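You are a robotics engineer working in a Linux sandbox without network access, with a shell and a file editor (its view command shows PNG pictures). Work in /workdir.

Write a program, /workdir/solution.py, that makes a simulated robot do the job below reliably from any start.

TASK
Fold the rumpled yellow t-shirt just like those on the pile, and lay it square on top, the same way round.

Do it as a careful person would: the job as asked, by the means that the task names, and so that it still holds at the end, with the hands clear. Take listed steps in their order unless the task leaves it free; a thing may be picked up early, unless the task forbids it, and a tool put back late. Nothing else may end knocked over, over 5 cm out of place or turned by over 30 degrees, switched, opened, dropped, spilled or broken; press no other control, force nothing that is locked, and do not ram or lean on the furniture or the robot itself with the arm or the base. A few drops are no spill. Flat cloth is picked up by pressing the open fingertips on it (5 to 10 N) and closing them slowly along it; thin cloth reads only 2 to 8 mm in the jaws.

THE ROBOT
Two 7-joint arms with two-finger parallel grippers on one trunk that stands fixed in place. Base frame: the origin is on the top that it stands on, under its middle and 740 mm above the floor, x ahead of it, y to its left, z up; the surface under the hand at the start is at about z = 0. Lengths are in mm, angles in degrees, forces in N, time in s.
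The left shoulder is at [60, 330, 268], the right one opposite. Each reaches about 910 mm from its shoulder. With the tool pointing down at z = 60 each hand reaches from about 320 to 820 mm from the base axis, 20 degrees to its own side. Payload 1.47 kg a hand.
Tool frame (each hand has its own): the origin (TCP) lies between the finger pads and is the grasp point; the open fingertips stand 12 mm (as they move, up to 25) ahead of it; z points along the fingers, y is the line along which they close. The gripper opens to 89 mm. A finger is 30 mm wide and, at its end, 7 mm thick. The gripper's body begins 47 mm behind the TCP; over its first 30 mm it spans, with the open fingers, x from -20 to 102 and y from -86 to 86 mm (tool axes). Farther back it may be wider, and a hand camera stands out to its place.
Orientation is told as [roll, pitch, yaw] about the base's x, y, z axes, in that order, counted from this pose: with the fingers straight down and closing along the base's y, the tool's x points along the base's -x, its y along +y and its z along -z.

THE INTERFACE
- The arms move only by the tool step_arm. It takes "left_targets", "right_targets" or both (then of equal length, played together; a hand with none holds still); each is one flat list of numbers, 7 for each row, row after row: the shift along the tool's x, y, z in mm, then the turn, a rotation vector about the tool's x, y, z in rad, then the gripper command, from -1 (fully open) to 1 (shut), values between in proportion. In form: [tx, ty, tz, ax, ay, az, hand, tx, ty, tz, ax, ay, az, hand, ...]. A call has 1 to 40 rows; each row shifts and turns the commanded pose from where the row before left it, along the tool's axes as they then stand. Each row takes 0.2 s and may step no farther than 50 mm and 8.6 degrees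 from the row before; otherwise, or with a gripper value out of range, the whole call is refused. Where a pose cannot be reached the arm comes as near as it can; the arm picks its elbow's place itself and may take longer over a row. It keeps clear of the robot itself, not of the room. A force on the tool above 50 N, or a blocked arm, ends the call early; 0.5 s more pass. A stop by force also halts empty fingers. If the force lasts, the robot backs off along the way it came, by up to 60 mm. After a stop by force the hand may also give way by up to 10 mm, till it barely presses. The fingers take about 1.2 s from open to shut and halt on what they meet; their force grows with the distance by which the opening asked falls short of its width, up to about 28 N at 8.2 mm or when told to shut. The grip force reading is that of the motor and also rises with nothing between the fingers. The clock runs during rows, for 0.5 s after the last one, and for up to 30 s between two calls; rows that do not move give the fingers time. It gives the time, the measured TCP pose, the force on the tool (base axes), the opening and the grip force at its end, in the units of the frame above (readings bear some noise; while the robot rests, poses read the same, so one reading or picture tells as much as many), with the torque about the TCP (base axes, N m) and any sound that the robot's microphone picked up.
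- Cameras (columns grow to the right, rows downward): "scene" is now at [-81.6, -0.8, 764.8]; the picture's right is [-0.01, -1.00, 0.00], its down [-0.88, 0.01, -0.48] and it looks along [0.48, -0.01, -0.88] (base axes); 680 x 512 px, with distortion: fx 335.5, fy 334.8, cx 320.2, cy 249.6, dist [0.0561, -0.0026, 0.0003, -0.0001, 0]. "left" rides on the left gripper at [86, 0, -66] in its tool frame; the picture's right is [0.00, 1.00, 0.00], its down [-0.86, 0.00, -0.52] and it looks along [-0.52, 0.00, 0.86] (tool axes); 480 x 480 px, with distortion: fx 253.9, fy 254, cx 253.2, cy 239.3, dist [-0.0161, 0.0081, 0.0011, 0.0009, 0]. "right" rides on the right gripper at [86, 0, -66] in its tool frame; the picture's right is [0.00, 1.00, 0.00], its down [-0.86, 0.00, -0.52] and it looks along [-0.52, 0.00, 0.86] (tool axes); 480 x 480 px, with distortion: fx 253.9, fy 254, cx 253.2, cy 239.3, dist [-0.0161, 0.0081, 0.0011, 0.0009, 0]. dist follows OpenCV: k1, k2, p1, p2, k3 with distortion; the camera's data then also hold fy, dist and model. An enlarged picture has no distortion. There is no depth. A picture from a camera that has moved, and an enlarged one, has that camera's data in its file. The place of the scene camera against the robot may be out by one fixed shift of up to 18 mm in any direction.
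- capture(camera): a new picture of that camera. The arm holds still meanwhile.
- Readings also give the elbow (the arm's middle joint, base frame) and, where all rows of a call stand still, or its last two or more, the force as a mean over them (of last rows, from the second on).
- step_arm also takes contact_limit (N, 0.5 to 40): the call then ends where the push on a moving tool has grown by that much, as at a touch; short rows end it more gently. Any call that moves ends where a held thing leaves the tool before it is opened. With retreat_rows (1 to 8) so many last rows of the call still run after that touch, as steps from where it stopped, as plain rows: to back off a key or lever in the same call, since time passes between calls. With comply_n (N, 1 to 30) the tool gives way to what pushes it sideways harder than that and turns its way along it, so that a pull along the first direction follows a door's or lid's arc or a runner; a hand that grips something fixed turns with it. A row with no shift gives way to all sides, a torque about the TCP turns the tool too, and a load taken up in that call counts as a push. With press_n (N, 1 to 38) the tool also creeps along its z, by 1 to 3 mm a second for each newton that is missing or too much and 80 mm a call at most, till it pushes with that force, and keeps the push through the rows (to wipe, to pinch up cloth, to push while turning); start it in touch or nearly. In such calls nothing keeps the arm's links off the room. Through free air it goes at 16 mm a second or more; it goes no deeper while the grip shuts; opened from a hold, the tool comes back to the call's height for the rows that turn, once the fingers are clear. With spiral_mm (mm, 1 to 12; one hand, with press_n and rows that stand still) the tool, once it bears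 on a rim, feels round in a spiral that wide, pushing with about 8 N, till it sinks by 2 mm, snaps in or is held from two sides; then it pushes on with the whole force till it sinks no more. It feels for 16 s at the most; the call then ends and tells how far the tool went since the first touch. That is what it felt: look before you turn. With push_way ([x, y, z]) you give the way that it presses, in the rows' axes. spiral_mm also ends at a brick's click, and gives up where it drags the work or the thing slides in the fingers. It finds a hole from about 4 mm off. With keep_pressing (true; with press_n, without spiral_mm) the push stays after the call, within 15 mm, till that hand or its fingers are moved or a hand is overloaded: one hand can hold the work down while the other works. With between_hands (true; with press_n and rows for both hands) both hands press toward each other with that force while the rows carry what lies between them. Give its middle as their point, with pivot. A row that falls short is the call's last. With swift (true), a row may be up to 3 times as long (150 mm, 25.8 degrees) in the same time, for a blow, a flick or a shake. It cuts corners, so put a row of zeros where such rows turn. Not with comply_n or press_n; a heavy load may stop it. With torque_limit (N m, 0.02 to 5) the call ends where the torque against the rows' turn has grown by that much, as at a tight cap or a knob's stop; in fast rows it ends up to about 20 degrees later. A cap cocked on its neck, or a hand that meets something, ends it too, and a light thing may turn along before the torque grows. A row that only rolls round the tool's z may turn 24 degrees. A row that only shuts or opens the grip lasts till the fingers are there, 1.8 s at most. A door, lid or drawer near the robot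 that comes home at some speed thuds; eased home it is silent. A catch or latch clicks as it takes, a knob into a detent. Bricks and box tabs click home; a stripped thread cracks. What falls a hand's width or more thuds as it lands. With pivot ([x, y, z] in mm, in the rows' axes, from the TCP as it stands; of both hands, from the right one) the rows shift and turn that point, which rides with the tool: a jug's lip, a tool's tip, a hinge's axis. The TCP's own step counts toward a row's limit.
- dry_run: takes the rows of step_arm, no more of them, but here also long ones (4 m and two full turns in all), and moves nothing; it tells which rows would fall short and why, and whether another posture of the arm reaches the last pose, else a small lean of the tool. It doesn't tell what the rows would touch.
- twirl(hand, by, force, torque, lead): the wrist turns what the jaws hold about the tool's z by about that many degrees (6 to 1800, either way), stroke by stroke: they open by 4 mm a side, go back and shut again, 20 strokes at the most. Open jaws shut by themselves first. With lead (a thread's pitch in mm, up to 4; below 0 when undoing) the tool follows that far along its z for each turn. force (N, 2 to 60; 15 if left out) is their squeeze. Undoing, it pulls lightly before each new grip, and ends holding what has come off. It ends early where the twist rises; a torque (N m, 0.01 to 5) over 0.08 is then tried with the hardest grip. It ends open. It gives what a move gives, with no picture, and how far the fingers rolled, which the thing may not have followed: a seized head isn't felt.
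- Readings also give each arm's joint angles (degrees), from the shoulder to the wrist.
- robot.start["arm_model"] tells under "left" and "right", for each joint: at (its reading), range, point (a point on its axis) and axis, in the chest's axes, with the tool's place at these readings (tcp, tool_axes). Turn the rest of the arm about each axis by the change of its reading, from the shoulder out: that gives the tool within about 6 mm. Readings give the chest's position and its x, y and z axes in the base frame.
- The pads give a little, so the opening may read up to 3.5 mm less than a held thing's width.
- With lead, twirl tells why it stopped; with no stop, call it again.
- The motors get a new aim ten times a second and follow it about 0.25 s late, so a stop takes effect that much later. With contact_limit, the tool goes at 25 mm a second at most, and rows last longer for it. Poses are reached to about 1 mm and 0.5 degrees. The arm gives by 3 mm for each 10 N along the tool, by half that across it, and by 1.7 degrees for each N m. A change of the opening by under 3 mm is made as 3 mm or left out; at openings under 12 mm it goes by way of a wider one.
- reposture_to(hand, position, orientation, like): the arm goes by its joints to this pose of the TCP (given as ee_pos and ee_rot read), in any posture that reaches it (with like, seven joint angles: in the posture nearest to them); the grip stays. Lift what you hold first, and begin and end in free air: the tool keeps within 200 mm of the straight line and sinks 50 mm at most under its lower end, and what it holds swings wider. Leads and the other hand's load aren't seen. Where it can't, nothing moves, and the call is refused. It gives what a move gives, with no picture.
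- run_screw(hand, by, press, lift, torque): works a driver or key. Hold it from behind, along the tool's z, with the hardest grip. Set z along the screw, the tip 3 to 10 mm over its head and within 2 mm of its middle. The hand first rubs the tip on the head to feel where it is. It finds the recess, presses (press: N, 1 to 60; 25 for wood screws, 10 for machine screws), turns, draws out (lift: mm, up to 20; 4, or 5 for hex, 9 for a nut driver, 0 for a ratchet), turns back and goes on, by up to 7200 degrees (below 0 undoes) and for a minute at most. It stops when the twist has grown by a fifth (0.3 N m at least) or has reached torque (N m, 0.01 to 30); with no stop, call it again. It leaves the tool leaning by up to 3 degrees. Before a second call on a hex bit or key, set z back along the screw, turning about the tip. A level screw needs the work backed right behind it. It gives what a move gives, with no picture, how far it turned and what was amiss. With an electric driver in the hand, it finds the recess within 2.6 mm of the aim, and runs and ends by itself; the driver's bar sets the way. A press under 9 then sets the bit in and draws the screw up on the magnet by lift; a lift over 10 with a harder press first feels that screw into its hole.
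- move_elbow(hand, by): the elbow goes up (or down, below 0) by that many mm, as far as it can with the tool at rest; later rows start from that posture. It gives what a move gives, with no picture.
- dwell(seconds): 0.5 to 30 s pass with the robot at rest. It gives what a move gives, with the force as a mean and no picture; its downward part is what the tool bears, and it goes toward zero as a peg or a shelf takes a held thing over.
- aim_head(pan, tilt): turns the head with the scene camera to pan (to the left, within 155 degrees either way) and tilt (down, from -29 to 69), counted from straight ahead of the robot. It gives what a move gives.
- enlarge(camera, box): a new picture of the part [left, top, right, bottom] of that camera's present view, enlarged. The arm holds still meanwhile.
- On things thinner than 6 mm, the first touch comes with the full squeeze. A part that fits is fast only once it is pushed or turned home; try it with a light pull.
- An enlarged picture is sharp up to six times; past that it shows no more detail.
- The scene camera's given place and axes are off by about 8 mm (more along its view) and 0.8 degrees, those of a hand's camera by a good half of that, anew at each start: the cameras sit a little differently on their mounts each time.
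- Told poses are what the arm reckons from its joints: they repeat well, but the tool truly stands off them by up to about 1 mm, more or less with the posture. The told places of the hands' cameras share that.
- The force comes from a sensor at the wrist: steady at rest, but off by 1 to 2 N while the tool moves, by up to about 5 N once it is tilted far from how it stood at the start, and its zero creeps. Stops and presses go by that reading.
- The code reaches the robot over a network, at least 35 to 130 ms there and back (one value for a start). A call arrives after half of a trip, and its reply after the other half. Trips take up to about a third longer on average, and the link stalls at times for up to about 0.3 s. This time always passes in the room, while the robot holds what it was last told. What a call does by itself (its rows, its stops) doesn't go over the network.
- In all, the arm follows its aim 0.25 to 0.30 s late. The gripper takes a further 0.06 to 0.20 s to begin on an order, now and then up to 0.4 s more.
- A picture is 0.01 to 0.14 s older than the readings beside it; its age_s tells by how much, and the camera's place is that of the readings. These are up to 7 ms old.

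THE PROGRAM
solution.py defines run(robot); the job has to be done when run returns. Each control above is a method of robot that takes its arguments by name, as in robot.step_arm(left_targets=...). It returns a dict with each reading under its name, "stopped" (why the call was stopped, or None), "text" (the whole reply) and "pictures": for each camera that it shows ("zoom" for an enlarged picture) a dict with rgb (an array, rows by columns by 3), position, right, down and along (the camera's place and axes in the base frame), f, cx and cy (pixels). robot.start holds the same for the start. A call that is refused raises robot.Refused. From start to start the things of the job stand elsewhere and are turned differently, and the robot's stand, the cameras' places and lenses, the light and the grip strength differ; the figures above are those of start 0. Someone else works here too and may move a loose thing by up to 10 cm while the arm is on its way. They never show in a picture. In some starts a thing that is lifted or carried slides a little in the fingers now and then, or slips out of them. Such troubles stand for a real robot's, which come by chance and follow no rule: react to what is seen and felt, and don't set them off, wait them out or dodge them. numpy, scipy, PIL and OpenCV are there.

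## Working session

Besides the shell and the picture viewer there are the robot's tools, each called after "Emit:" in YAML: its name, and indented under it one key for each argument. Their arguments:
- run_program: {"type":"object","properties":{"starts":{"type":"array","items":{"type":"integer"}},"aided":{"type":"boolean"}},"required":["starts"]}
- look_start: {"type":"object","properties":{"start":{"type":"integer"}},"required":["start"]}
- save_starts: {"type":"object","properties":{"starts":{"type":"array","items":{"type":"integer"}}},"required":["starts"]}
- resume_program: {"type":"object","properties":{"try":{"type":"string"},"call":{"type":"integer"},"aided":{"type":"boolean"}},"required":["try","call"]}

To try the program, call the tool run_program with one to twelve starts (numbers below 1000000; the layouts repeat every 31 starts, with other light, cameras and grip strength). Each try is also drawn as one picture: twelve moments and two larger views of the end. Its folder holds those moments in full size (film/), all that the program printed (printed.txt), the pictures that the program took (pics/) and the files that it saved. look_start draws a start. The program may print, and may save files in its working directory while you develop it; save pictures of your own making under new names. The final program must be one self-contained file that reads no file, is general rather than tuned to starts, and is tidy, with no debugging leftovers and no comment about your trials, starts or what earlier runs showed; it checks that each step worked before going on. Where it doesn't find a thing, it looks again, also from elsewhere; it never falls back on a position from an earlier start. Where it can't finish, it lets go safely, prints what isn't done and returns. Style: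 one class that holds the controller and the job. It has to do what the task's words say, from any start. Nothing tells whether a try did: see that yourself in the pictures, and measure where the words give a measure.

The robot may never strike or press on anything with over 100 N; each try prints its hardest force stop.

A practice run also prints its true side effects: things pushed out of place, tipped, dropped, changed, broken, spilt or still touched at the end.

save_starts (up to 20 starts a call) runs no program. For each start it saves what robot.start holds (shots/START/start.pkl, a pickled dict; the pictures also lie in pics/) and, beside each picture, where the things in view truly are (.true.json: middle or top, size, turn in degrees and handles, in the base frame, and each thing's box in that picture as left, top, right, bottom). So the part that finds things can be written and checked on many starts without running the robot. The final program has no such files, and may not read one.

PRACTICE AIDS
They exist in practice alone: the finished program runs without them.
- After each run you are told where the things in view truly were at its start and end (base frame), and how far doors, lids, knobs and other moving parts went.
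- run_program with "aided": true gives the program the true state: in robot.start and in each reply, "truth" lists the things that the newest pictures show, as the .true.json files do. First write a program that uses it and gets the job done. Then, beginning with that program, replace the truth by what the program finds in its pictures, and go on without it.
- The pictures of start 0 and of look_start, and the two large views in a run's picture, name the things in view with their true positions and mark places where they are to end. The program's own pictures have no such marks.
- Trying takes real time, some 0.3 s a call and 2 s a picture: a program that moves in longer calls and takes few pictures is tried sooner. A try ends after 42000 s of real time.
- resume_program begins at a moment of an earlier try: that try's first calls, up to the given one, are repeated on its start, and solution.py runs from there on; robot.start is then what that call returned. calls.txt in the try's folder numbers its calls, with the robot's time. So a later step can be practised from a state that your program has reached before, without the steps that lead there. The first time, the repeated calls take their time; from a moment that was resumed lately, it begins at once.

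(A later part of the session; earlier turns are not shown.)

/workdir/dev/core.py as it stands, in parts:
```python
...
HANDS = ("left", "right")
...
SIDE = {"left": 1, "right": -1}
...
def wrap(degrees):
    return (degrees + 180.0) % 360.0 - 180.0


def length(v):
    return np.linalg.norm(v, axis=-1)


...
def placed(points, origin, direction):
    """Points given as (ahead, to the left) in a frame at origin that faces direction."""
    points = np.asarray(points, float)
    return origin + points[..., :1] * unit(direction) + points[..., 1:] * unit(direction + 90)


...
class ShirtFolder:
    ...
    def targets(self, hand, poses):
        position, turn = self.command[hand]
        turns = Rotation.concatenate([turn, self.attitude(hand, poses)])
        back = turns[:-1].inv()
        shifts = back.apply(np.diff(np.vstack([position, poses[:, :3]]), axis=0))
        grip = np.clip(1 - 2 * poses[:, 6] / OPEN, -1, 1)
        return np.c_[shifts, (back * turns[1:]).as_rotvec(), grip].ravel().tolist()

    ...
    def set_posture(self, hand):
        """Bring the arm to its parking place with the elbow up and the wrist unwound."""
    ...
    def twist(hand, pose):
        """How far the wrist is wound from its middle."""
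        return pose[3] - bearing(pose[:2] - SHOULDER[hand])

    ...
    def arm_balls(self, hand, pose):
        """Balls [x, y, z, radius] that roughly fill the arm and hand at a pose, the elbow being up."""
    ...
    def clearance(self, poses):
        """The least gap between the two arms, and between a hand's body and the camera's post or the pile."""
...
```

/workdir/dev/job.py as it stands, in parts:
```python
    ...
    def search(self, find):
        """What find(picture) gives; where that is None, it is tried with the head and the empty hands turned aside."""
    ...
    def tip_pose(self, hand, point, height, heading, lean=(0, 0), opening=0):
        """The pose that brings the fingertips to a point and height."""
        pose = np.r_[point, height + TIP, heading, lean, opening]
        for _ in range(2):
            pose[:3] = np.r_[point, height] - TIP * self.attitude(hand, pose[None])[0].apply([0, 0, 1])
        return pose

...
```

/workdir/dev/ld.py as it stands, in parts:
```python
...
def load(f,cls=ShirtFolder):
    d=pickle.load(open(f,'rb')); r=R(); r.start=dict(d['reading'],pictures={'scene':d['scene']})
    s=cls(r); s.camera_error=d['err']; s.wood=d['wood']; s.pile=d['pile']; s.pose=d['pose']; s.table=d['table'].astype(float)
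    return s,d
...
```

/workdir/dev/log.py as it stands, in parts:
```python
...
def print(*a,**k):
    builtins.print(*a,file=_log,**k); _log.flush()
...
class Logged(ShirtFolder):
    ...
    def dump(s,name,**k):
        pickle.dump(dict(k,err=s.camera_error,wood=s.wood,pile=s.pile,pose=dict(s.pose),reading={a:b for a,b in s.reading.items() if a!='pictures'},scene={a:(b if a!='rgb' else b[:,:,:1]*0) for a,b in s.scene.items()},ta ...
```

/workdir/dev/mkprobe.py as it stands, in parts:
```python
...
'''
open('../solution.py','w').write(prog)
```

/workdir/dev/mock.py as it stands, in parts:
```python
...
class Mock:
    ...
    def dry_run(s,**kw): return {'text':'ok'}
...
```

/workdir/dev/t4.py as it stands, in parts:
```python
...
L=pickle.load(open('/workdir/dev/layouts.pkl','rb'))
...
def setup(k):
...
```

```bash
cd /workdir; cut -c1-420 runs/014_start0/log.txt
```

```text
0 18/40 [6, 6, 10, 10, 10, 10, 11, 10, 9, -1, -30, -29] every row is in reach
1 tuck1 [69, 69, 111, 144, 41, -53, -47] right hand would fall short: row 6, 7 (row 6: the arm would meet the robot's body; short by 13.0 mm and 4.0 degrees; no clear posture reaches the last pose from here; it does with the tool turned by [8.0, 12.0, 0.0] degrees about the base axes)
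1 tuck-1 [68, 62, 104, 93, 102, 24, 9] every row is in reach
1 18/40 [6, -5, 10, 10, 10, 10, 3, 8, 10, 12, 24, -4] left hand would fall short: row 12 (row 12: the arm would meet the other arm; short by 25.0 mm and 1.0 degrees; another posture of the arm reaches the last pose)
1 18/15 [6, -5, 10, 10, 10, 10, 3, 8, 10, 9, 18, 31] every row is in reach
2 18/40 [6, 6, 10, 10, 10, 10, 10, 10, 10, 8, -40, -39] left hand would fall short: row 11 (row 11: the arm would meet the other arm; short by 74.0 mm and 18.0 degrees; no clear posture reaches the last pose from here)
2 18/15 [6, 6, 10, 10, 10, 10, 10, 10, 10, 9, 13, 10] left hand would fall short: row 11, 12 (row 11: the arm would meet the other arm; short by 42.0 mm and 4.0 degrees; no clear posture reaches the last pose from here; it does with the tool turned by [-7.0, 13.0, -5.0] degrees about the base axes)
2 27/40 [41, 11, 15, 45, 45, 44, 44, 44, 44, 11, -16, -27] left hand would fall short: row 11 (row 11: the arm would meet the other arm; short by 79.0 mm and 19.0 degrees; no clear posture reaches the last pose from here)
2 27/15 [41, 11, 15, 45, 45, 44, 44, 44, 44, 31, 7, -13] left hand would fall short: row 11, 12 (row 11: the arm would meet the other arm; short by 38.0 mm and 4.0 degrees; no clear posture reaches the last pose from here; it does with the tool turned by [-12.0, -8.0, -4.0] degrees about the base axes)
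3 18/40 [6, 6, 10, 10, 10, 10, 10, 10, 10, 11, -32, -42] left hand would fall short: row 11 (row 11: the arm would meet the other arm; short by 75.0 mm and 18.0 degrees; no clear posture reaches the last pose from here) | right hand would fall short: row 12 (row 12: joint 1, 2 at its end (1 is at the shoulder); short by 33.0 mm and 7.0 degrees; another posture of the arm reaches the last pose)
3 18/15 [6, 6, 10, 10, 10, 10, 10, 10, 10, 10, 10, 2] left hand would fall short: row 11, 12 (row 11: the arm would meet the other arm; short by 42.0 mm and 4.0 degrees; no clear posture reaches the last pose from here; it does with the tool turned by [-14.0, -1.0, -4.0] degrees about the base axes)
3 27/40 [-18, -18, -14, -14, -14, -14, -14, -14, -14, -16, -22, -41] left hand would fall short: row 11, 12 (row 11: the arm would meet the other arm; short by 59.0 mm and 14.0 degrees; no clear posture reaches the last pose from here) | right hand would fall short: row 12 (row 12: the arm would meet the other arm; short by 18.0 mm and 4.0 degrees; another posture of the arm reaches the last pose)
3 27/15 [41, 41, 45, 45, 45, 45, 45, 45, 45, 44, 20, 18] left hand would fall short: row 11, 12 (row 11: the arm would meet the other arm; short by 38.0 mm and 4.0 degrees; no clear posture reaches the last pose from here; it does with the tool turned by [-14.0, -2.0, -4.0] degrees about the base axes)
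4 tuck-1 [70, 70, 84, 179, 55, 24, 31] every row is in reach
4 18/40 [-40, -40, -44, -44, -44, -44, -44, -44, -44, 4, -86, -92] every row is in reach
5 tuck-1 [52, 52, 50, 80, 57, 25, -5] left hand would fall short: row 7 (row 7: the arm would meet the other arm; short by 17.0 mm and 0.0 degrees; another posture of the arm reaches the last pose)
5 18/40 [43, 43, 47, 47, 47, 47, 82, 78, 68, 51, 24, 11] every row is in reach
6 tuck1 [53, 53, 68, 144, 21, 32, 12] every row is in reach
6 18/40 [6, 6, 9, 9, 10, 10, 21, 17, 12, 9, 6, 27] every row is in reach
7 18/40 [6, 6, 9, 9, 10, 10, 12, 10, 10, 6, 3, -15] every row is in reach
8 18/40 [43, 43, 47, 47, 47, 47, 66, 60, 58, 60, 24, 60] every row is in reach
9 tuck-1 [63, 63, 60, 90, 67, 29, 0] every row is in reach
9 18/40 [6, 6, 10, 10, 10, 10, 10, 10, 10, 9, -77, -75] left hand would fall short: row 11, 12 (row 11: the arm would meet the other arm; short by 57.0 mm and 14.0 degrees; no clear posture reaches the last pose from here; it does with the tool turned by [-9.0, 27.0, -9.0] degrees about the base axes) | right hand would fall short: row 11, 12 (row 11: the arm would meet the other arm; short by 19.0 mm and 5.0 degrees
9 18/15 [6, 6, 10, 10, 10, 10, 10, 10, 10, 9, 9, 11] every row is in reach
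10 tuck1 [38, 37, 30, -26, 51, -13, -28] left hand would fall short: row 6, 7 (row 6: the arm is stretched; short by 5.0 mm and 1.0 degrees; another posture of the arm reaches the last pose) | right hand would fall short: row 7 (row 7: the arm would meet the robot's body; short by 44.0 mm and 3.0 degrees; another posture of the arm reaches the last pose)
10 tuck-1 [98, 98, 110, 53, 113, 39, 44] every row is in reach
10 18/40 [6, 6, 10, 10, 10, 0, -16, -16, -18, -18, -25, -9] every row is in reach
11 18/40 [43, 43, 47, 47, 47, 45, 50, 47, 47, 69, 24, 60] every row is in reach
12 tuck-1 [53, 53, 54, 94, 51, 29, 9] left hand would fall short: row 7 (row 7: the arm would meet the other arm; short by 8.0 mm and 0.0 degrees; another posture of the arm reaches the last pose)
12 18/40 [6, 6, 10, 10, 10, 10, 10, 10, 10, 35, -40, -70] left hand would fall short: row 10, 11, 12 (row 10: the arm would meet the other arm; short by 17.0 mm and 2.0 degrees; no clear posture reaches the last pose from here) | right hand would fall short: row 11, 12 (row 11: the arm would meet the other arm; short by 38.0 mm and 11.0 degrees; another posture of the arm reaches the last pose)
12 18/15 [6, 6, 10, 10, 10, 10, 10, 10, 10, 18, -8, -12] left hand would fall short: row 11, 12 (row 11: the arm would meet the other arm; short by 58.0 mm and 6.0 degrees; no clear posture reaches the last pose from here; it does with the tool turned by [-20.0, 19.0, -12.0] degrees about the base axes)
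12 27/40 [-18, -18, -14, -14, -14, -14, -14, -14, -14, 9, -41, -50] left hand would fall short: row 11, 12 (row 11: the arm would meet the other arm; short by 54.0 mm and 14.0 degrees; no clear posture reaches the last pose from here; it does with the tool turned by [-19.0, -23.0, -4.0] degrees about the base axes) | right hand would fall short: row 12 (row 12: the arm would meet the other arm; short by 41.0 mm and 1
12 27/15 [41, 41, 45, 45, 45, 45, 45, 45, 45, 50, -6, -14] left hand would fall short: row 11, 12 (row 11: the arm would meet the other arm; short by 30.0 mm and 3.0 degrees; no clear posture reaches the last pose from here; it does with the tool turned by [-10.0, 9.0, -7.0] degrees about the base axes)
13 18/40 [6, 6, 10, 10, 10, 10, 40, 36, 27, 20, -17, -43] left hand would fall short: row 11, 12 (row 11: the arm would meet the other arm; short by 68.0 mm and 17.0 degrees; no clear posture reaches the last pose from here) | right hand would fall short: row 12 (row 12: the arm would meet the other arm; short by 10.0 mm and 2.0 degrees; another posture of the arm reaches the last pose)
13 18/15 [43, 43, 47, 47, 47, 47, 86, 85, 76, 47, 26, 23] left hand would fall short: row 11, 12 (row 11: the arm would meet the other arm; short by 9.0 mm and 1.0 degrees; another posture of the arm reaches the last pose)
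13 27/40 [41, 41, 45, 45, 45, 45, 73, 69, 59, 51, -5, 5] left hand would fall short: row 11, 12 (row 11: the arm would meet the other arm; short by 24.0 mm and 6.0 degrees; another posture of the arm reaches the last pose) | right hand would fall short: row 12 (row 12: the arm would meet the other arm; short by 34.0 mm and 9.0 degrees; another posture of the arm reaches the last pose)
13 27/15 [41, 41, 45, 45, 45, 45, 69, 65, 57, 44, 24, 23] every row is in reach
14 tuck1 [36, 36, 18, 27, 29, 34, 30] every row is in reach
14 tuck-1 [35, 42, 36, 26, 40, 24, 3] every row is in reach
14 18/40 [43, 43, 47, 47, 47, 47, 50, 47, 47, 45, 15, -14] every row is in reach
15 18/40 [43, 43, 47, 47, 47, 45, 47, 47, 47, 76, 24, 60] every row is in reach
16 18/40 [6, 6, 10, 10, 10, 10, 41, 36, 29, 9, -90, -90] left hand would fall short: row 11 (row 11: the arm would meet the other arm; short by 81.0 mm and 20.0 degrees; no clear posture reaches the last pose from here) | right hand would fall short: row 11 (row 11: the arm would meet the other arm; short by 45.0 mm and 9.0 degrees; another posture of the arm reaches the last pose)
16 18/15 [6, 6, 10, 10, 10, 10, 41, 36, 29, 9, -14, -17] left hand would fall short: row 11 (row 11: the arm would meet the other arm; short by 20.0 mm and 2.0 degrees; no clear posture reaches the last pose from here; it does with the tool turned by [-18.0, 21.0, -12.0] degrees about the base axes) | right hand would fall short: row 12 (row 12: the arm would meet the other arm; short by 45.0 mm and 0.0 degrees; anot
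16 27/40 [41, 41, 45, 45, 45, 45, 66, 62, 54, 30, -63, -60] left hand would fall short: row 11 (row 11: the arm would meet the other arm; short by 64.0 mm and 15.0 degrees; no clear posture reaches the last pose from here) | right hand would fall short: row 11 (row 11: the arm would meet the other arm; short by 46.0 mm and 11.0 degrees; another posture of the arm reaches the last pose)
16 27/15 [41, 41, 45, 45, 45, 45, 66, 62, 54, 44, 3, 2] left hand would fall short: row 11 (row 11: the arm would meet the other arm; short by 20.0 mm and 2.0 degrees; no clear posture reaches the last pose from here; it does with the tool turned by [-18.0, 19.0, -15.0] degrees about the base axes) | right hand would fall short: row 12 (row 12: the arm would meet the other arm; short by 44.0 mm and 0.0 degrees; anoth
17 18/40 [6, 6, 10, 10, 9, 10, 14, 11, 9, 8, 6, 27] every row is in reach
18 tuck1 [41, 41, 29, 14, 36, 27, 12] every row is in reach
18 tuck-1 [21, 44, 43, 33, 26, 17, -5] every row is in reach
18 18/40 [6, 6, 9, 9, 10, 10, 10, 10, 10, -8, -84, -86] left hand would fall short: row 11 (row 11: the arm would meet the other arm; short by 84.0 mm and 20.0 degrees; no clear posture reaches the last pose from here) | right hand would fall short: row 11 (row 11: the arm would meet the other arm; short by 46.0 mm and 12.0 degrees; another posture of the arm reaches the last pose)
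18 18/15 [6, 6, 9, 9, 10, 10, 10, 10, 10, 9, -46, -51] left hand would fall short: row 11, 12 (row 11: the arm would meet the other arm; short by 45.0 mm and 5.0 degrees; no clear posture reaches the last pose from here) | right hand would fall short: row 12 (row 12: the arm would meet the other arm; short by 19.0 mm and 0.0 degrees; another posture of the arm reaches the last pose)
18 27/40 [41, 41, 45, 45, 45, 45, 45, 45, 45, -13, -104, -98] left hand would fall short: row 10 (row 10: the arm would meet the other arm; short by 32.0 mm and 4.0 degrees; no clear posture reaches the last pose from here)
18 27/15 [41, 41, 45, 45, 45, 45, 45, 45, 45, 43, -40, -43] left hand would fall short: row 11, 12 (row 11: the arm would meet the robot's body; short by 41.0 mm and 4.0 degrees; no clear posture reaches the last pose from here) | right hand would fall short: row 11 (row 11: the arm would meet the other arm; short by 11.0 mm and 1.0 degrees; another posture of the arm reaches the last pose)
19 tuck1 [182, 183, 180, 107, 179, 178, 182] every row is in reach
19 tuck-1 [91, 91, 126, 186, 75, -53, -77] every row is in reach
19 18/40 [-40, -40, -44, -44, -44, -44, -44, -44, -44, -8, -53, -70] right hand would fall short: row 11 (row 11: the arm would meet the other arm; short by 9.0 mm and 3.0 degrees; another posture of the arm reaches the last pose)
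19 18/15 [6, 6, 9, 9, 10, 10, 10, 10, 10, -3, -32, -24] every row is in reach
20 18/40 [43, 43, 47, 47, 47, 50, 86, 85, 85, 45, 24, 60] every row is in reach
21 tuck1 [83, 83, 64, 49, 79, 40, 18] every row is in reach
21 18/40 [43, 36, 34, 47, 47, 47, 52, 47, 47, 45, 24, 6] every row is in reach
22 18/40 [6, 6, 10, 10, 10, 10, 10, 10, 10, -3, -75, -73] left hand would fall short: row 11 (row 11: the arm would meet the other arm; short by 75.0 mm and 18.0 degrees; no clear posture reaches the last pose from here) | right hand would fall short: row 11 (row 11: the arm would meet the other arm; short by 61.0 mm and 13.0 degrees; another posture of the arm reaches the last pose)
22 18/15 [6, 6, 10, 10, 10, 10, 10, 10, 10, 9, -43, -53] left hand would fall short: row 11 (row 11: the arm would meet the other arm; short by 73.0 mm and 7.0 degrees; no clear posture reaches the last pose from here) | right hand would fall short: row 11 (row 11: the arm would meet the other arm; short by 26.0 mm and 2.0 degrees; another posture of the arm reaches the last pose)
22 27/40 [41, 33, 31, 45, 45, 45, 45, 45, 45, 10, -56, -63] left hand would fall short: row 11, 12 (row 11: the arm would meet the robot's body; short by 79.0 mm and 19.0 degrees; no clear posture reaches the last pose from here) | right hand would fall short: row 11, 12 (row 11: joint 1 at its end (1 is at the shoulder); short by 18.0 mm and 3.0 degrees; another posture of the arm reaches the last pose)
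22 27/15 [41, 33, 31, 45, 45, 45, 45, 45, 45, 44, -18, -25] left hand would fall short: row 11, 12 (row 11: the arm would meet the robot's body; short by 52.0 mm and 5.0 degrees; no clear posture reaches the last pose from here) | right hand would fall short: row 11 (row 11: the arm would meet the other arm; short by 20.0 mm and 2.0 degrees; another posture of the arm reaches the last pose)
23 tuck1 [196, 149, 183, 144, 175, 156, 185] every row is in reach
23 tuck-1 [78, 78, 109, 189, 102, -4, -13] every row is in reach
23 18/40 [6, 6, 9, 9, 10, 10, 10, 10, 10, 9, 6, 27] every row is in reach
24 18/40 [6, 6, 10, 10, 9, 10, 45, 41, 32, 9, -3, -13] left hand would fall short: row 11, 12 (row 11: the arm would meet the other arm; short by 48.0 mm and 12.0 degrees; no clear posture reaches the last pose from here; it does with the tool turned by [-4.0, 11.0, -10.0] degrees about the base axes) | right hand would fall short: row 12 (row 12: the arm would meet the other arm; short by 18.0 mm and 2.0 degrees; an
24 18/15 [43, 43, 47, 47, 47, 47, 86, 86, 83, 47, 49, 47] every row is in reach
25 tuck-1 [77, 77, 80, 136, 68, 24, 30] every row is in reach
25 18/40 [6, 6, 10, 10, 9, 10, 9, 9, 9, 9, 2, -11] left hand would fall short: row 11, 12 (row 11: the arm would meet the other arm; short by 36.0 mm and 9.0 degrees; no clear posture reaches the last pose from here; it does with the tool turned by [-7.0, -13.0, -4.0] degrees about the base axes)
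25 18/15 [6, 6, 10, 10, 9, 10, 9, 9, 9, 9, 17, 19] every row is in reach
26 tuck1 [45, 45, 23, 9, 41, 90, 63] left hand would fall short: row 7 (row 7: the arm would meet the robot's body; short by 52.0 mm and 2.0 degrees; another posture of the arm reaches the last pose)
26 tuck-1 [43, 43, 22, 9, 32, 84, 74] right hand would fall short: row 7 (row 7: the arm would meet the robot's body; short by 50.0 mm and 4.0 degrees; another posture of the arm reaches the last pose)
26 18/40 [6, 6, 10, 10, 10, 10, 42, 37, 32, -45, -81, -59] left hand would fall short: row 10 (row 10: the arm would meet the other arm; short by 24.0 mm and 2.0 degrees; no clear posture reaches the last pose from here) | right hand would fall short: row 11 (row 11: the arm would meet the other arm; short by 73.0 mm and 18.0 degrees; another posture of the arm reaches the last pose)
26 18/15 [6, 6, 10, 10, 10, 10, 42, 37, 32, -3, -79, -79] left hand would fall short: row 11, 12 (row 11: the arm would meet the other arm; short by 56.0 mm and 5.0 degrees; no clear posture reaches the last pose from here) | right hand would fall short: row 11, 12 (row 11: the arm would meet the other arm; short by 48.0 mm and 5.0 degrees; another posture of the arm reaches the last pose)
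26 27/40 [41, 41, 45, 45, 44, 44, 65, 60, 55, -57, -79, -53] left hand would fall short: row 10, 12 (row 10: the arm would meet the other arm; short by 28.0 mm and 3.0 degrees; no clear posture reaches the last pose from here) | right hand would fall short: row 10 (row 10: the arm would meet the other arm; short by 13.0 mm and 1.0 degrees; another posture of the arm reaches the last pose)
26 27/15 [41, 41, 45, 45, 44, 44, 65, 60, 55, -11, -84, -91] left hand would fall short: row 11 (row 11: the arm would meet the other arm; short by 65.0 mm and 7.0 degrees; no clear posture reaches the last pose from here) | right hand would fall short: row 11 (row 11: the arm would meet the other arm; short by 48.0 mm and 5.0 degrees; another posture of the arm reaches the last pose)
27 tuck1 [140, 119, 153, 103, 130, 98, 113] every row is in reach
27 tuck-1 [68, 56, 91, 145, 87, 20, 31] every row is in reach
27 18/40 [43, 17, 34, 47, 47, 47, 47, 47, 47, 45, 15, 19] every row is in reach
28 18/40 [6, 6, 9, 9, 10, 10, 10, 10, 10, 9, -11, -25] left hand would fall short: row 11, 12 (row 11: the arm would meet the other arm; short by 28.0 mm and 7.0 degrees; no clear posture reaches the last pose from here; it does with the tool turned by [-9.0, 7.0, -10.0] degrees about the base axes) | right hand would fall short: row 12 (row 12: the arm would meet the other arm; short by 10.0 mm and 0.0 degrees; anot
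28 18/15 [6, 6, 9, 9, 10, 10, 10, 10, 10, 9, 9, 33] every row is in reach
29 tuck1 [192, 163, 165, 146, 190, 181, 187] every row is in reach
29 tuck-1 [113, 113, 156, 174, 116, -3, -19] every row is in reach
29 18/40 [43, 43, 47, 47, 47, 47, 47, 47, 47, 45, 25, -2] every row is in reach
30 tuck-1 [63, 63, 63, 103, 61, 44, 11] every row is in reach
30 18/40 [6, 6, 10, 10, 10, 10, 9, 9, 10, 9, -106, -88] left hand would fall short: row 11, 12 (row 11: the arm would meet the other arm; short by 59.0 mm and 14.0 degrees; no clear posture reaches the last pose from here) | right hand would fall short: row 12 (row 12: the arm would meet the other arm; short by 44.0 mm and 0.0 degrees; another posture of the arm reaches the last pose)
30 18/15 [6, 6, 10, 10, 10, 10, 9, 9, 10, 9, 8, 2] left hand would fall short: row 11, 12 (row 11: the arm would meet the other arm; short by 7.0 mm and 1.0 degrees; another posture of the arm reaches the last pose)
30 27/40 [41, 36, 34, 45, 45, 45, 45, 45, 45, 42, -85, -76] left hand would fall short: row 11 (row 11: the arm would meet the other arm; short by 74.0 mm and 18.0 degrees; no clear posture reaches the last pose from here) | right hand would fall short: row 11 (row 11: the arm would meet the other arm; short by 46.0 mm and 12.0 degrees; another posture of the arm reaches the last pose)
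30 27/15 [41, 36, 34, 45, 45, 45, 45, 45, 45, 44, 9, 7] left hand would fall short: row 11, 12 (row 11: the arm would meet the other arm; short by 25.0 mm and 2.0 degrees; no clear posture reaches the last pose from here; it does with the tool turned by [-13.0, 4.0, -7.0] degrees about the base axes)
```

```bash
cd /workdir/dev; cat > mkprobe2.py <<'EOF'
import json,itertools
from t4 import *
src=open('job.py').read()
rng=np.random.default_rng(1)
out=[]
hard=[2,3,9,12,13,16,18,22,24,25,26,26,28,30,19,4,0,16,18,22]
S={k:setup(k)[0] for k in set(hard)}
while len(out)<330:
    k=hard[len(out)%len(hard)]; s=S[k]; pile=np.array(L[k]['pile'])+np.r_[rng.normal(0,12,2),0]
    P={}; meta={}
    for h in HANDS:
        side=SIDE[h]; last=rng.uniform(-35,25) if h=='left' else rng.uniform(-20,45); spread=rng.uniform(14,30)
        head=wrap(pile[2])+(-90 if h=='left' or rng.random()<.6 else 90)
        path=[s.tip_pose(h,placed([-87+x,52*side],pile[:2],pile[2]),55+z,head,placed([l*last,-side*spread],0,pile[2])) for x,z,l in((191,225,0),(56,66,.5),(0,20,1))]
        P[h]=np.round(path,1).tolist(); meta[h]=(round(last),round(spread))
    if max(abs(s.twist(h,np.array(P[h][-1]))) for h in P)>160: continue
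    if s.clearance({h:np.array(P[h][-1]) for h in P})<-45: 
        if rng.random()<.9: continue
    out.append((k,meta,P))
pickle.dump(out,open('/workdir/dev/probe2.pkl','wb'))
same={h:[[400,0,200,0,0,0,0]] for h in HANDS}
extra=[(-1,{},same)]+[(-2,{'y':y},{h:[[400,200*SIDE[h],100,-90*SIDE[h],0,0,0],[400,y*SIDE[h],100,-90*SIDE[h],0,0,0]] for h in HANDS}) for y in(120,90,60,30)]+[(-3,{'y':y},{h:[[400,200*SIDE[h],100,0,0,0,0],[400,y*SIDE[h],100,0,0,0,0]] for h in HANDS}) for y in(70,50,30)]
prog=open('core.py').read()+src+f'''
PROBES={json.dumps(out+extra)}
def run(robot):
    s=ShirtFolder(robot); log=open('log.txt','w')
    for h in HANDS: s.set_posture(h)
    for i,(k,meta,P) in enumerate(PROBES):
        try: text=robot.dry_run(**{{h+"_targets":s.targets(h,np.array(P[h],float)) for h in P}})["text"]
        except robot.Refused as e: text='REFUSED short by '+str(e)
        print(i,k,meta,'#',text.replace('\\n',' | '),file=log); log.flush()
'''
open('../solution.py','w').write(prog)
EOF
python3 mkprobe2.py
```

```text
(no output)
```

Emit:
run_program:
  starts: [0]

```text
start 0: the program ran to its end; ended at 24 s after 340 calls; force stops 0; side effects: none; picture: runs/015_start0/film.png
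truly, at the start (base frame, mm): daisy t-shirt middle [276.0, -11.0, 26.0], its own corners (two of the hem, then the upper outer ends) [[295.0, -12.0, 1.0], [245.0, 32.0, 1.0], [213.0, 60.0, 5.0], [361.0, -61.0, 1.0]], the middle of its top edge [240.0, 98.0, 1.0], 24% lying open; folded daisy t-shirt middle [280.0, -265.0, 52.0], turned -119.0 degrees; folded daisy t-shirt middle [285.0, -259.0, 31.0], turned -118.0 degrees; folded daisy t-shirt middle [277.0, -262.0, 10.0], turned -121.0 degrees
truly, at the end (base frame, mm): daisy t-shirt middle [276.0, -11.0, 26.0], its own corners (two of the hem, then the upper outer ends) [[295.0, -12.0, 1.0], [245.0, 32.0, 1.0], [213.0, 60.0, 5.0], [361.0, -61.0, 1.0]], the middle of its top edge [240.0, 98.0, 1.0], 24% lying open; folded daisy t-shirt middle [280.0, -265.0, 52.0], turned -119.0 degrees; folded daisy t-shirt middle [285.0, -259.0, 31.0], turned -118.0 degrees; folded daisy t-shirt middle [277.0, -262.0, 10.0], turned -121.0 degrees
```

```bash
cd /workdir; tail -8 runs/015_start0/log.txt | cut -c1-400; grep -c "every row" runs/015_start0/log.txt
```

```text
330 -1 {} # left hand would fall short: row 1 (row 1: the arm would meet the other arm; short by 36.0 mm and 0.0 degrees; another posture of the arm reaches the last pose) | right hand would fall short: row 1 (row 1: the arm would meet the other arm; short by 36.0 mm and 0.0 degrees; another posture of the arm reaches the last pose)
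331 -2 {'y': 120} # every row is in reach
332 -2 {'y': 90} # every row is in reach
333 -2 {'y': 60} # every row is in reach
334 -2 {'y': 30} # every row is in reach
335 -3 {'y': 70} # every row is in reach
336 -3 {'y': 50} # every row is in reach
337 -3 {'y': 30} # every row is in reach
249
```

```bash
cd /workdir/dev; cat > fit2.py <<'EOF'
import re
from t4 import *
out=pickle.load(open('probe2.pkl','rb')); lines=open('../runs/015_start0/log.txt').read().split('\n')
s=setup(0)[0]; rows=[]
for (k,meta,P),l in zip(out,lines):
    t=l.split('#')[1]; f={}
    for part in t.split('|'):
        m=re.search(r'(left|right) hand would fall short: row ([\d, ]+) \(row \d+: ([^;]+); short by ([\d.]+)',part)
        if m: f[m[1]]=(m[2],m[3][-14:],float(m[4]))
    B={h:s.arm_balls(h,np.array(P[h][-1])) for h in HANDS}
    D=length(B['left'][:,None,:3]-B['right'][:,:3])-B['left'][:,None,3]-B['right'][:,3]
    # left hand/wrist/forearm vs right shoulder column, upper arm, forearm, hand
    rows.append((k,meta['left'],meta['right'],[round(x) for x in(D[:16,21:].min(),D[:16,16:21].min(),D[:16,11:16].min(),D[:16,:11].min())],f))
rows.sort(key=lambda r:min(r[3][:3]))
for r in rows:
    if r[4] or min(r[3][:3])<25: print(*r)
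EOF
python3 fit2.py | cut -c1-170
```

```text
26 (24, 26) (34, 28) [-101, -95, 129, 60] {'left': ('3', ' the other arm', 72.0), 'right': ('3', ' the other arm', 61.0)}
18 (22, 24) (25, 21) [-82, -76, 71, 22] {'left': ('3', ' the other arm', 71.0), 'right': ('3', ' the other arm', 30.0)}
18 (14, 22) (40, 17) [-42, -49, 67, 35] {'left': ('3', ' the other arm', 48.0), 'right': ('3', ' the other arm', 19.0)}
16 (23, 22) (10, 23) [-40, -45, 75, 28] {'left': ('3', ' the other arm', 58.0)}
26 (0, 29) (10, 16) [-44, -38, 87, 27] {'left': ('3', ' the other arm', 67.0), 'right': ('3', ' the other arm', 26.0)}
26 (4, 21) (-14, 20) [-43, -40, 85, 37] {'left': ('3', ' the other arm', 31.0), 'right': ('3', ' the other arm', 13.0)}
22 (23, 20) (-1, 28) [-42, -39, 98, 46] {'left': ('3', ' the other arm', 78.0), 'right': ('3', ' the other arm', 26.0)}
16 (17, 19) (22, 22) [-30, -41, 58, -37] {'left': ('3', "e robot's body", 41.0)}
18 (11, 22) (26, 19) [-32, -41, 62, -19] {'left': ('3', ' the other arm', 28.0)}
26 (3, 25) (-6, 24) [-28, -40, 84, 34] {'left': ('3', ' the other arm', 61.0), 'right': ('3', ' the other arm', 25.0)}
18 (14, 25) (23, 25) [-39, -40, 92, 36] {'left': ('3', ' the other arm', 53.0)}
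18 (13, 14) (-17, 22) [-17, -38, 61, 31] {'left': ('3', ' the other arm', 34.0)}
26 (-1, 21) (-19, 22) [-38, -34, 113, 52] {'right': ('3', ' the other arm', 25.0)}
22 (17, 20) (26, 28) [-37, -32, 105, 48] {'left': ('2, 3', ' the other arm', 16.0), 'right': ('3', ' the other arm', 68.0)}
30 (25, 18) (-3, 15) [-36, -31, 67, 25] {'left': ('3', ' the other arm', 24.0)}
22 (8, 26) (-13, 29) [-36, -6, 130, 6] {'left': ('2, 3', ' the other arm', 4.0)}
22 (23, 27) (24, 27) [-36, -17, 134, 59] {'left': ('2, 3', ' the other arm', 28.0), 'right': ('3', ' the other arm', 67.0)}
18 (12, 17) (34, 23) [-22, -34, 65, 32] {'left': ('3', ' the other arm', 34.0)}
16 (16, 18) (38, 16) [-24, -33, 52, 24] {'left': ('3', ' the other arm', 18.0), 'right': ('3', ' the other arm', 10.0)}
16 (21, 22) (26, 28) [-29, -32, 90, 35] {'left': ('3', "e robot's body", 35.0), 'right': ('3', ' the other arm', 11.0)}
18 (13, 21) (-3, 29) [-21, -29, 102, 46] {'left': ('3', ' the other arm', 47.0)}
22 (19, 30) (2, 21) [-28, -9, 101, -6] {'left': ('3', "e robot's body", 63.0), 'right': ('3', ' the other arm', 11.0)}
22 (10, 16) (-7, 30) [-26, -27, 84, -10] {'left': ('3', ' the other arm', 57.0)}
22 (14, 21) (30, 18) [-16, -26, 64, -23] {'left': ('3', ' the other arm', 39.0)}
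16 (25, 25) (33, 27) [-26, -20, 108, -17] {'left': ('3', ' the other arm', 25.0), 'right': ('3', ' the other arm', 20.0)}
16 (21, 26) (7, 19) [-25, -23, 85, 26] {'left': ('3', "e robot's body", 37.0), 'right': ('3', ' the other arm', 14.0)}
2 (21, 19) (31, 17) [-14, -25, 70, 26] {'left': ('3', ' the other arm', 34.0), 'right': ('3', ' the other arm', 11.0)}
18 (7, 27) (21, 23) [-24, -22, 100, -11] {'left': ('3', "e robot's body", 44.0)}
30 (23, 25) (37, 18) [-23, -17, 86, -20] {'left': ('3', ' the other arm', 11.0)}
9 (23, 14) (8, 19) [-23, -19, 45, 13] {'left': ('3', ' the other arm', 22.0)}
12 (23, 19) (29, 21) [-22, 1, 144, 60] {'left': ('2, 3', ' the other arm', 7.0)}
22 (10, 15) (-9, 18) [-22, -19, 50, 19] {'left': ('3', ' the other arm', 67.0), 'right': ('3', ' the other arm', 25.0)}
26 (3, 24) (31, 25) [-22, -16, 119, 62] {}
16 (11, 21) (42, 28) [-22, -16, 120, 57] {'left': ('3', ' the other arm', 44.0), 'right': ('3', ' the other arm', 46.0)}
26 (0, 20) (-14, 28) [-20, -22, 107, 54] {}
22 (18, 30) (4, 18) [-20, -5, 86, 33] {'left': ('3', ' the other arm', 71.0), 'right': ('3', ' the other arm', 26.0)}
16 (12, 20) (36, 19) [-9, -19, 70, 33] {'left': ('3', ' the other arm', 27.0)}
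12 (19, 18) (18, 18) [-18, 13, 135, 23] {'left': ('3', ' the other arm', 41.0)}
16 (14, 17) (12, 16) [-14, -17, 42, 3] {'left': ('3', ' the other arm', 27.0)}
3 (21, 16) (9, 21) [-9, -17, 63, -16] {'left': ('3', ' the other arm', 20.0)}
26 (-1, 26) (41, 18) [-17, -11, 129, 66] {'left': ('3', ' the other arm', 44.0)}
16 (15, 17) (21, 17) [-8, -16, 44, 7] {'left': ('3', ' the other arm', 33.0)}
12 (24, 29) (27, 23) [-15, 21, 175, 85] {'left': ('3', ' the other arm', 37.0)}
16 (18, 26) (40, 21) [-15, -13, 102, 43] {'left': ('3', ' the other arm', 42.0)}
22 (-3, 23) (-6, 19) [-14, 27, 95, -38] {'left': ('3', ' the other arm', 51.0)}
16 (14, 17) (8, 20) [-10, -14, 55, 13] {'left': ('3', ' the other arm', 35.0)}
26 (-7, 19) (-19, 21) [-11, -5, 86, 32] {'left': ('3', ' the other arm', 36.0)}
22 (11, 26) (-8, 23) [-11, 12, 108, 41] {'left': ('3', ' the other arm', 67.0), 'right': ('3', ' the other arm', 25.0)}
18 (8, 22) (44, 23) [-5, -10, 110, 52] {'left': ('3', ' the other arm', 14.0)}
26 (-6, 22) (43, 26) [-9, -3, 162, 85] {}
22 (3, 20) (-6, 17) [-5, 9, 71, 12] {'left': ('3', ' the other arm', 43.0), 'right': ('3', ' the other arm', 25.0)}
22 (6, 24) (-6, 19) [-5, 15, 91, 24] {'left': ('3', ' the other arm', 54.0), 'right': ('3', ' the other arm', 25.0)}
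3 (24, 28) (15, 15) [-4, -4, 82, -17] {'left': ('3', ' the other arm', 39.0)}
22 (-8, 18) (15, 28) [-4, 36, 110, 43] {'left': ('3', ' the other arm', 42.0)}
9 (21, 24) (9, 15) [-3, 3, 80, 13] {'left': ('3', ' the other arm', 6.0)}
12 (10, 20) (37, 26) [-3, 29, 168, 74] {'left': ('3', ' the other arm', 49.0), 'right': ('3', "e robot's body", 4.0)}
30 (19, 29) (39, 22) [-2, 4, 115, 44] {'left': ('3', ' the other arm', 29.0)}
18 (-2, 19) (35, 21) [0, -1, 97, 43] {'left': ('3', ' the other arm', 18.0)}
18 (-6, 23) (-6, 26) [0, 21, 110, 34] {'left': ('3', "e robot's body", 37.0)}
22 (2, 29) (17, 27) [1, 44, 140, 4] {'left': ('3', ' the other arm', 17.0)}
9 (19, 17) (-7, 17) [9, 1, 63, -1] {}
12 (12, 26) (0, 27) [2, 31, 152, 71] {'left': ('3', ' the other arm', 17.0)}
2 (23, 27) (-19, 22) [3, 11, 139, 61] {'left': ('3', ' the other arm', 64.0)}
22 (9, 19) (-20, 17) [3, 13, 89, 35] {'left': ('3', ' the other arm', 46.0)}
22 (-24, 18) (23, 18) [3, 64, 149, 46] {'left': ('3', "e robot's body", 25.0)}
22 (-7, 29) (-19, 30) [4, 52, 137, 57] {'left': ('3', ' the other arm', 19.0)}
26 (-12, 19) (18, 27) [5, 11, 131, 59] {'left': ('3', ' the other arm', 25.0)}
3 (17, 20) (-2, 26) [6, 7, 95, 38] {'left': ('3', ' the other arm', 47.0)}
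16 (9, 29) (25, 29) [7, 18, 132, 2] {'left': ('3', "e robot's body", 32.0)}
13 (22, 15) (21, 26) [7, 9, 119, 46] {'left': ('3', ' the other arm', 53.0)}
26 (-9, 15) (-13, 18) [7, 13, 75, 16] {}
9 (12, 24) (-6, 27) [18, 8, 108, 46] {}
3 (17, 20) (35, 16) [11, 9, 109, 46] {'left': ('3', ' the other arm', 52.0)}
26 (-18, 25) (-6, 19) [10, 16, 102, 25] {}
12 (-16, 24) (-4, 23) [10, 42, 140, -8] {'left': ('3', "e robot's body", 13.0), 'right': ('3', "e robot's body", 30.0)}
16 (17, 29) (15, 29) [10, 16, 128, -6] {'left': ('3', "e robot's body", 15.0)}
18 (-22, 23) (5, 27) [12, 62, 135, 8] {'left': ('3', ' the other arm', 15.0)}
0 (-11, 19) (43, 18) [82, 104, 12, -41] {'right': ('3', ' the other arm', 32.0)}
16 (11, 25) (36, 16) [17, 12, 92, -3] {'left': ('3', ' the other arm', 9.0)}
12 (-6, 22) (37, 16) [13, 42, 163, 74] {'left': ('3', ' the other arm', 34.0)}
26 (-13, 15) (19, 18) [14, 20, 130, 62] {}
12 (-3, 29) (30, 23) [14, 43, 170, 90] {}
13 (18, 19) (29, 27) [16, 36, 146, 11] {}
22 (-21, 24) (5, 25) [17, 76, 135, 49] {}
22 (-2, 17) (20, 18) [17, 46, 96, 28] {'left': ('3', ' the other arm', 13.0)}
12 (-12, 15) (30, 29) [18, 63, 166, 64] {}
22 (-6, 27) (43, 18) [19, 61, 158, 70] {'left': ('3', ' the other arm', 6.0)}
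26 (-15, 23) (10, 23) [19, 25, 113, 43] {}
16 (9, 30) (0, 16) [19, 25, 100, -22] {'left': ('3', "e robot's body", 16.0)}
12 (3, 21) (38, 27) [20, 47, 165, 23] {}
22 (-24, 25) (-9, 30) [21, 79, 137, 49] {}
18 (-14, 30) (42, 15) [22, 61, 160, 69] {'left': ('3', "e robot's body", 4.0)}
18 (-2, 14) (11, 15) [22, 28, 52, 8] {}
13 (23, 26) (16, 20) [22, 51, 136, 58] {}
22 (-32, 21) (29, 22) [23, 80, 175, 58] {}
18 (-4, 26) (31, 27) [25, 33, 147, 66] {'left': ('3', ' the other arm', 6.0)}
22 (1, 19) (31, 18) [26, 49, 110, 40] {'left': ('3', ' the other arm', 18.0)}
2 (1, 15) (-17, 21) [26, 49, 89, 21] {'left': ('3', ' the other arm', 20.0)}
30 (15, 29) (28, 15) [27, 30, 99, 25] {'left': ('3', ' the other arm', 9.0)}
24 (19, 14) (0, 26) [30, 28, 93, 29] {'left': ('3', ' the other arm', 4.0)}
16 (6, 25) (45, 18) [28, 38, 135, 14] {'left': ('3', "e robot's body", 8.0)}
3 (2, 28) (2, 22) [28, 66, 115, 33] {'left': ('3', ' the other arm', 5.0)}
2 (9, 18) (34, 25) [30, 32, 114, 47] {'left': ('3', ' the other arm', 32.0)}
12 (-33, 16) (32, 24) [42, 88, 166, 58] {'right': ('3', "e robot's body", 24.0)}
2 (6, 14) (38, 21) [42, 45, 105, 38] {'left': ('3', ' the other arm', 14.0)}
25 (17, 21) (25, 28) [49, 52, 130, 48] {'left': ('3', ' the other arm', 10.0)}
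```

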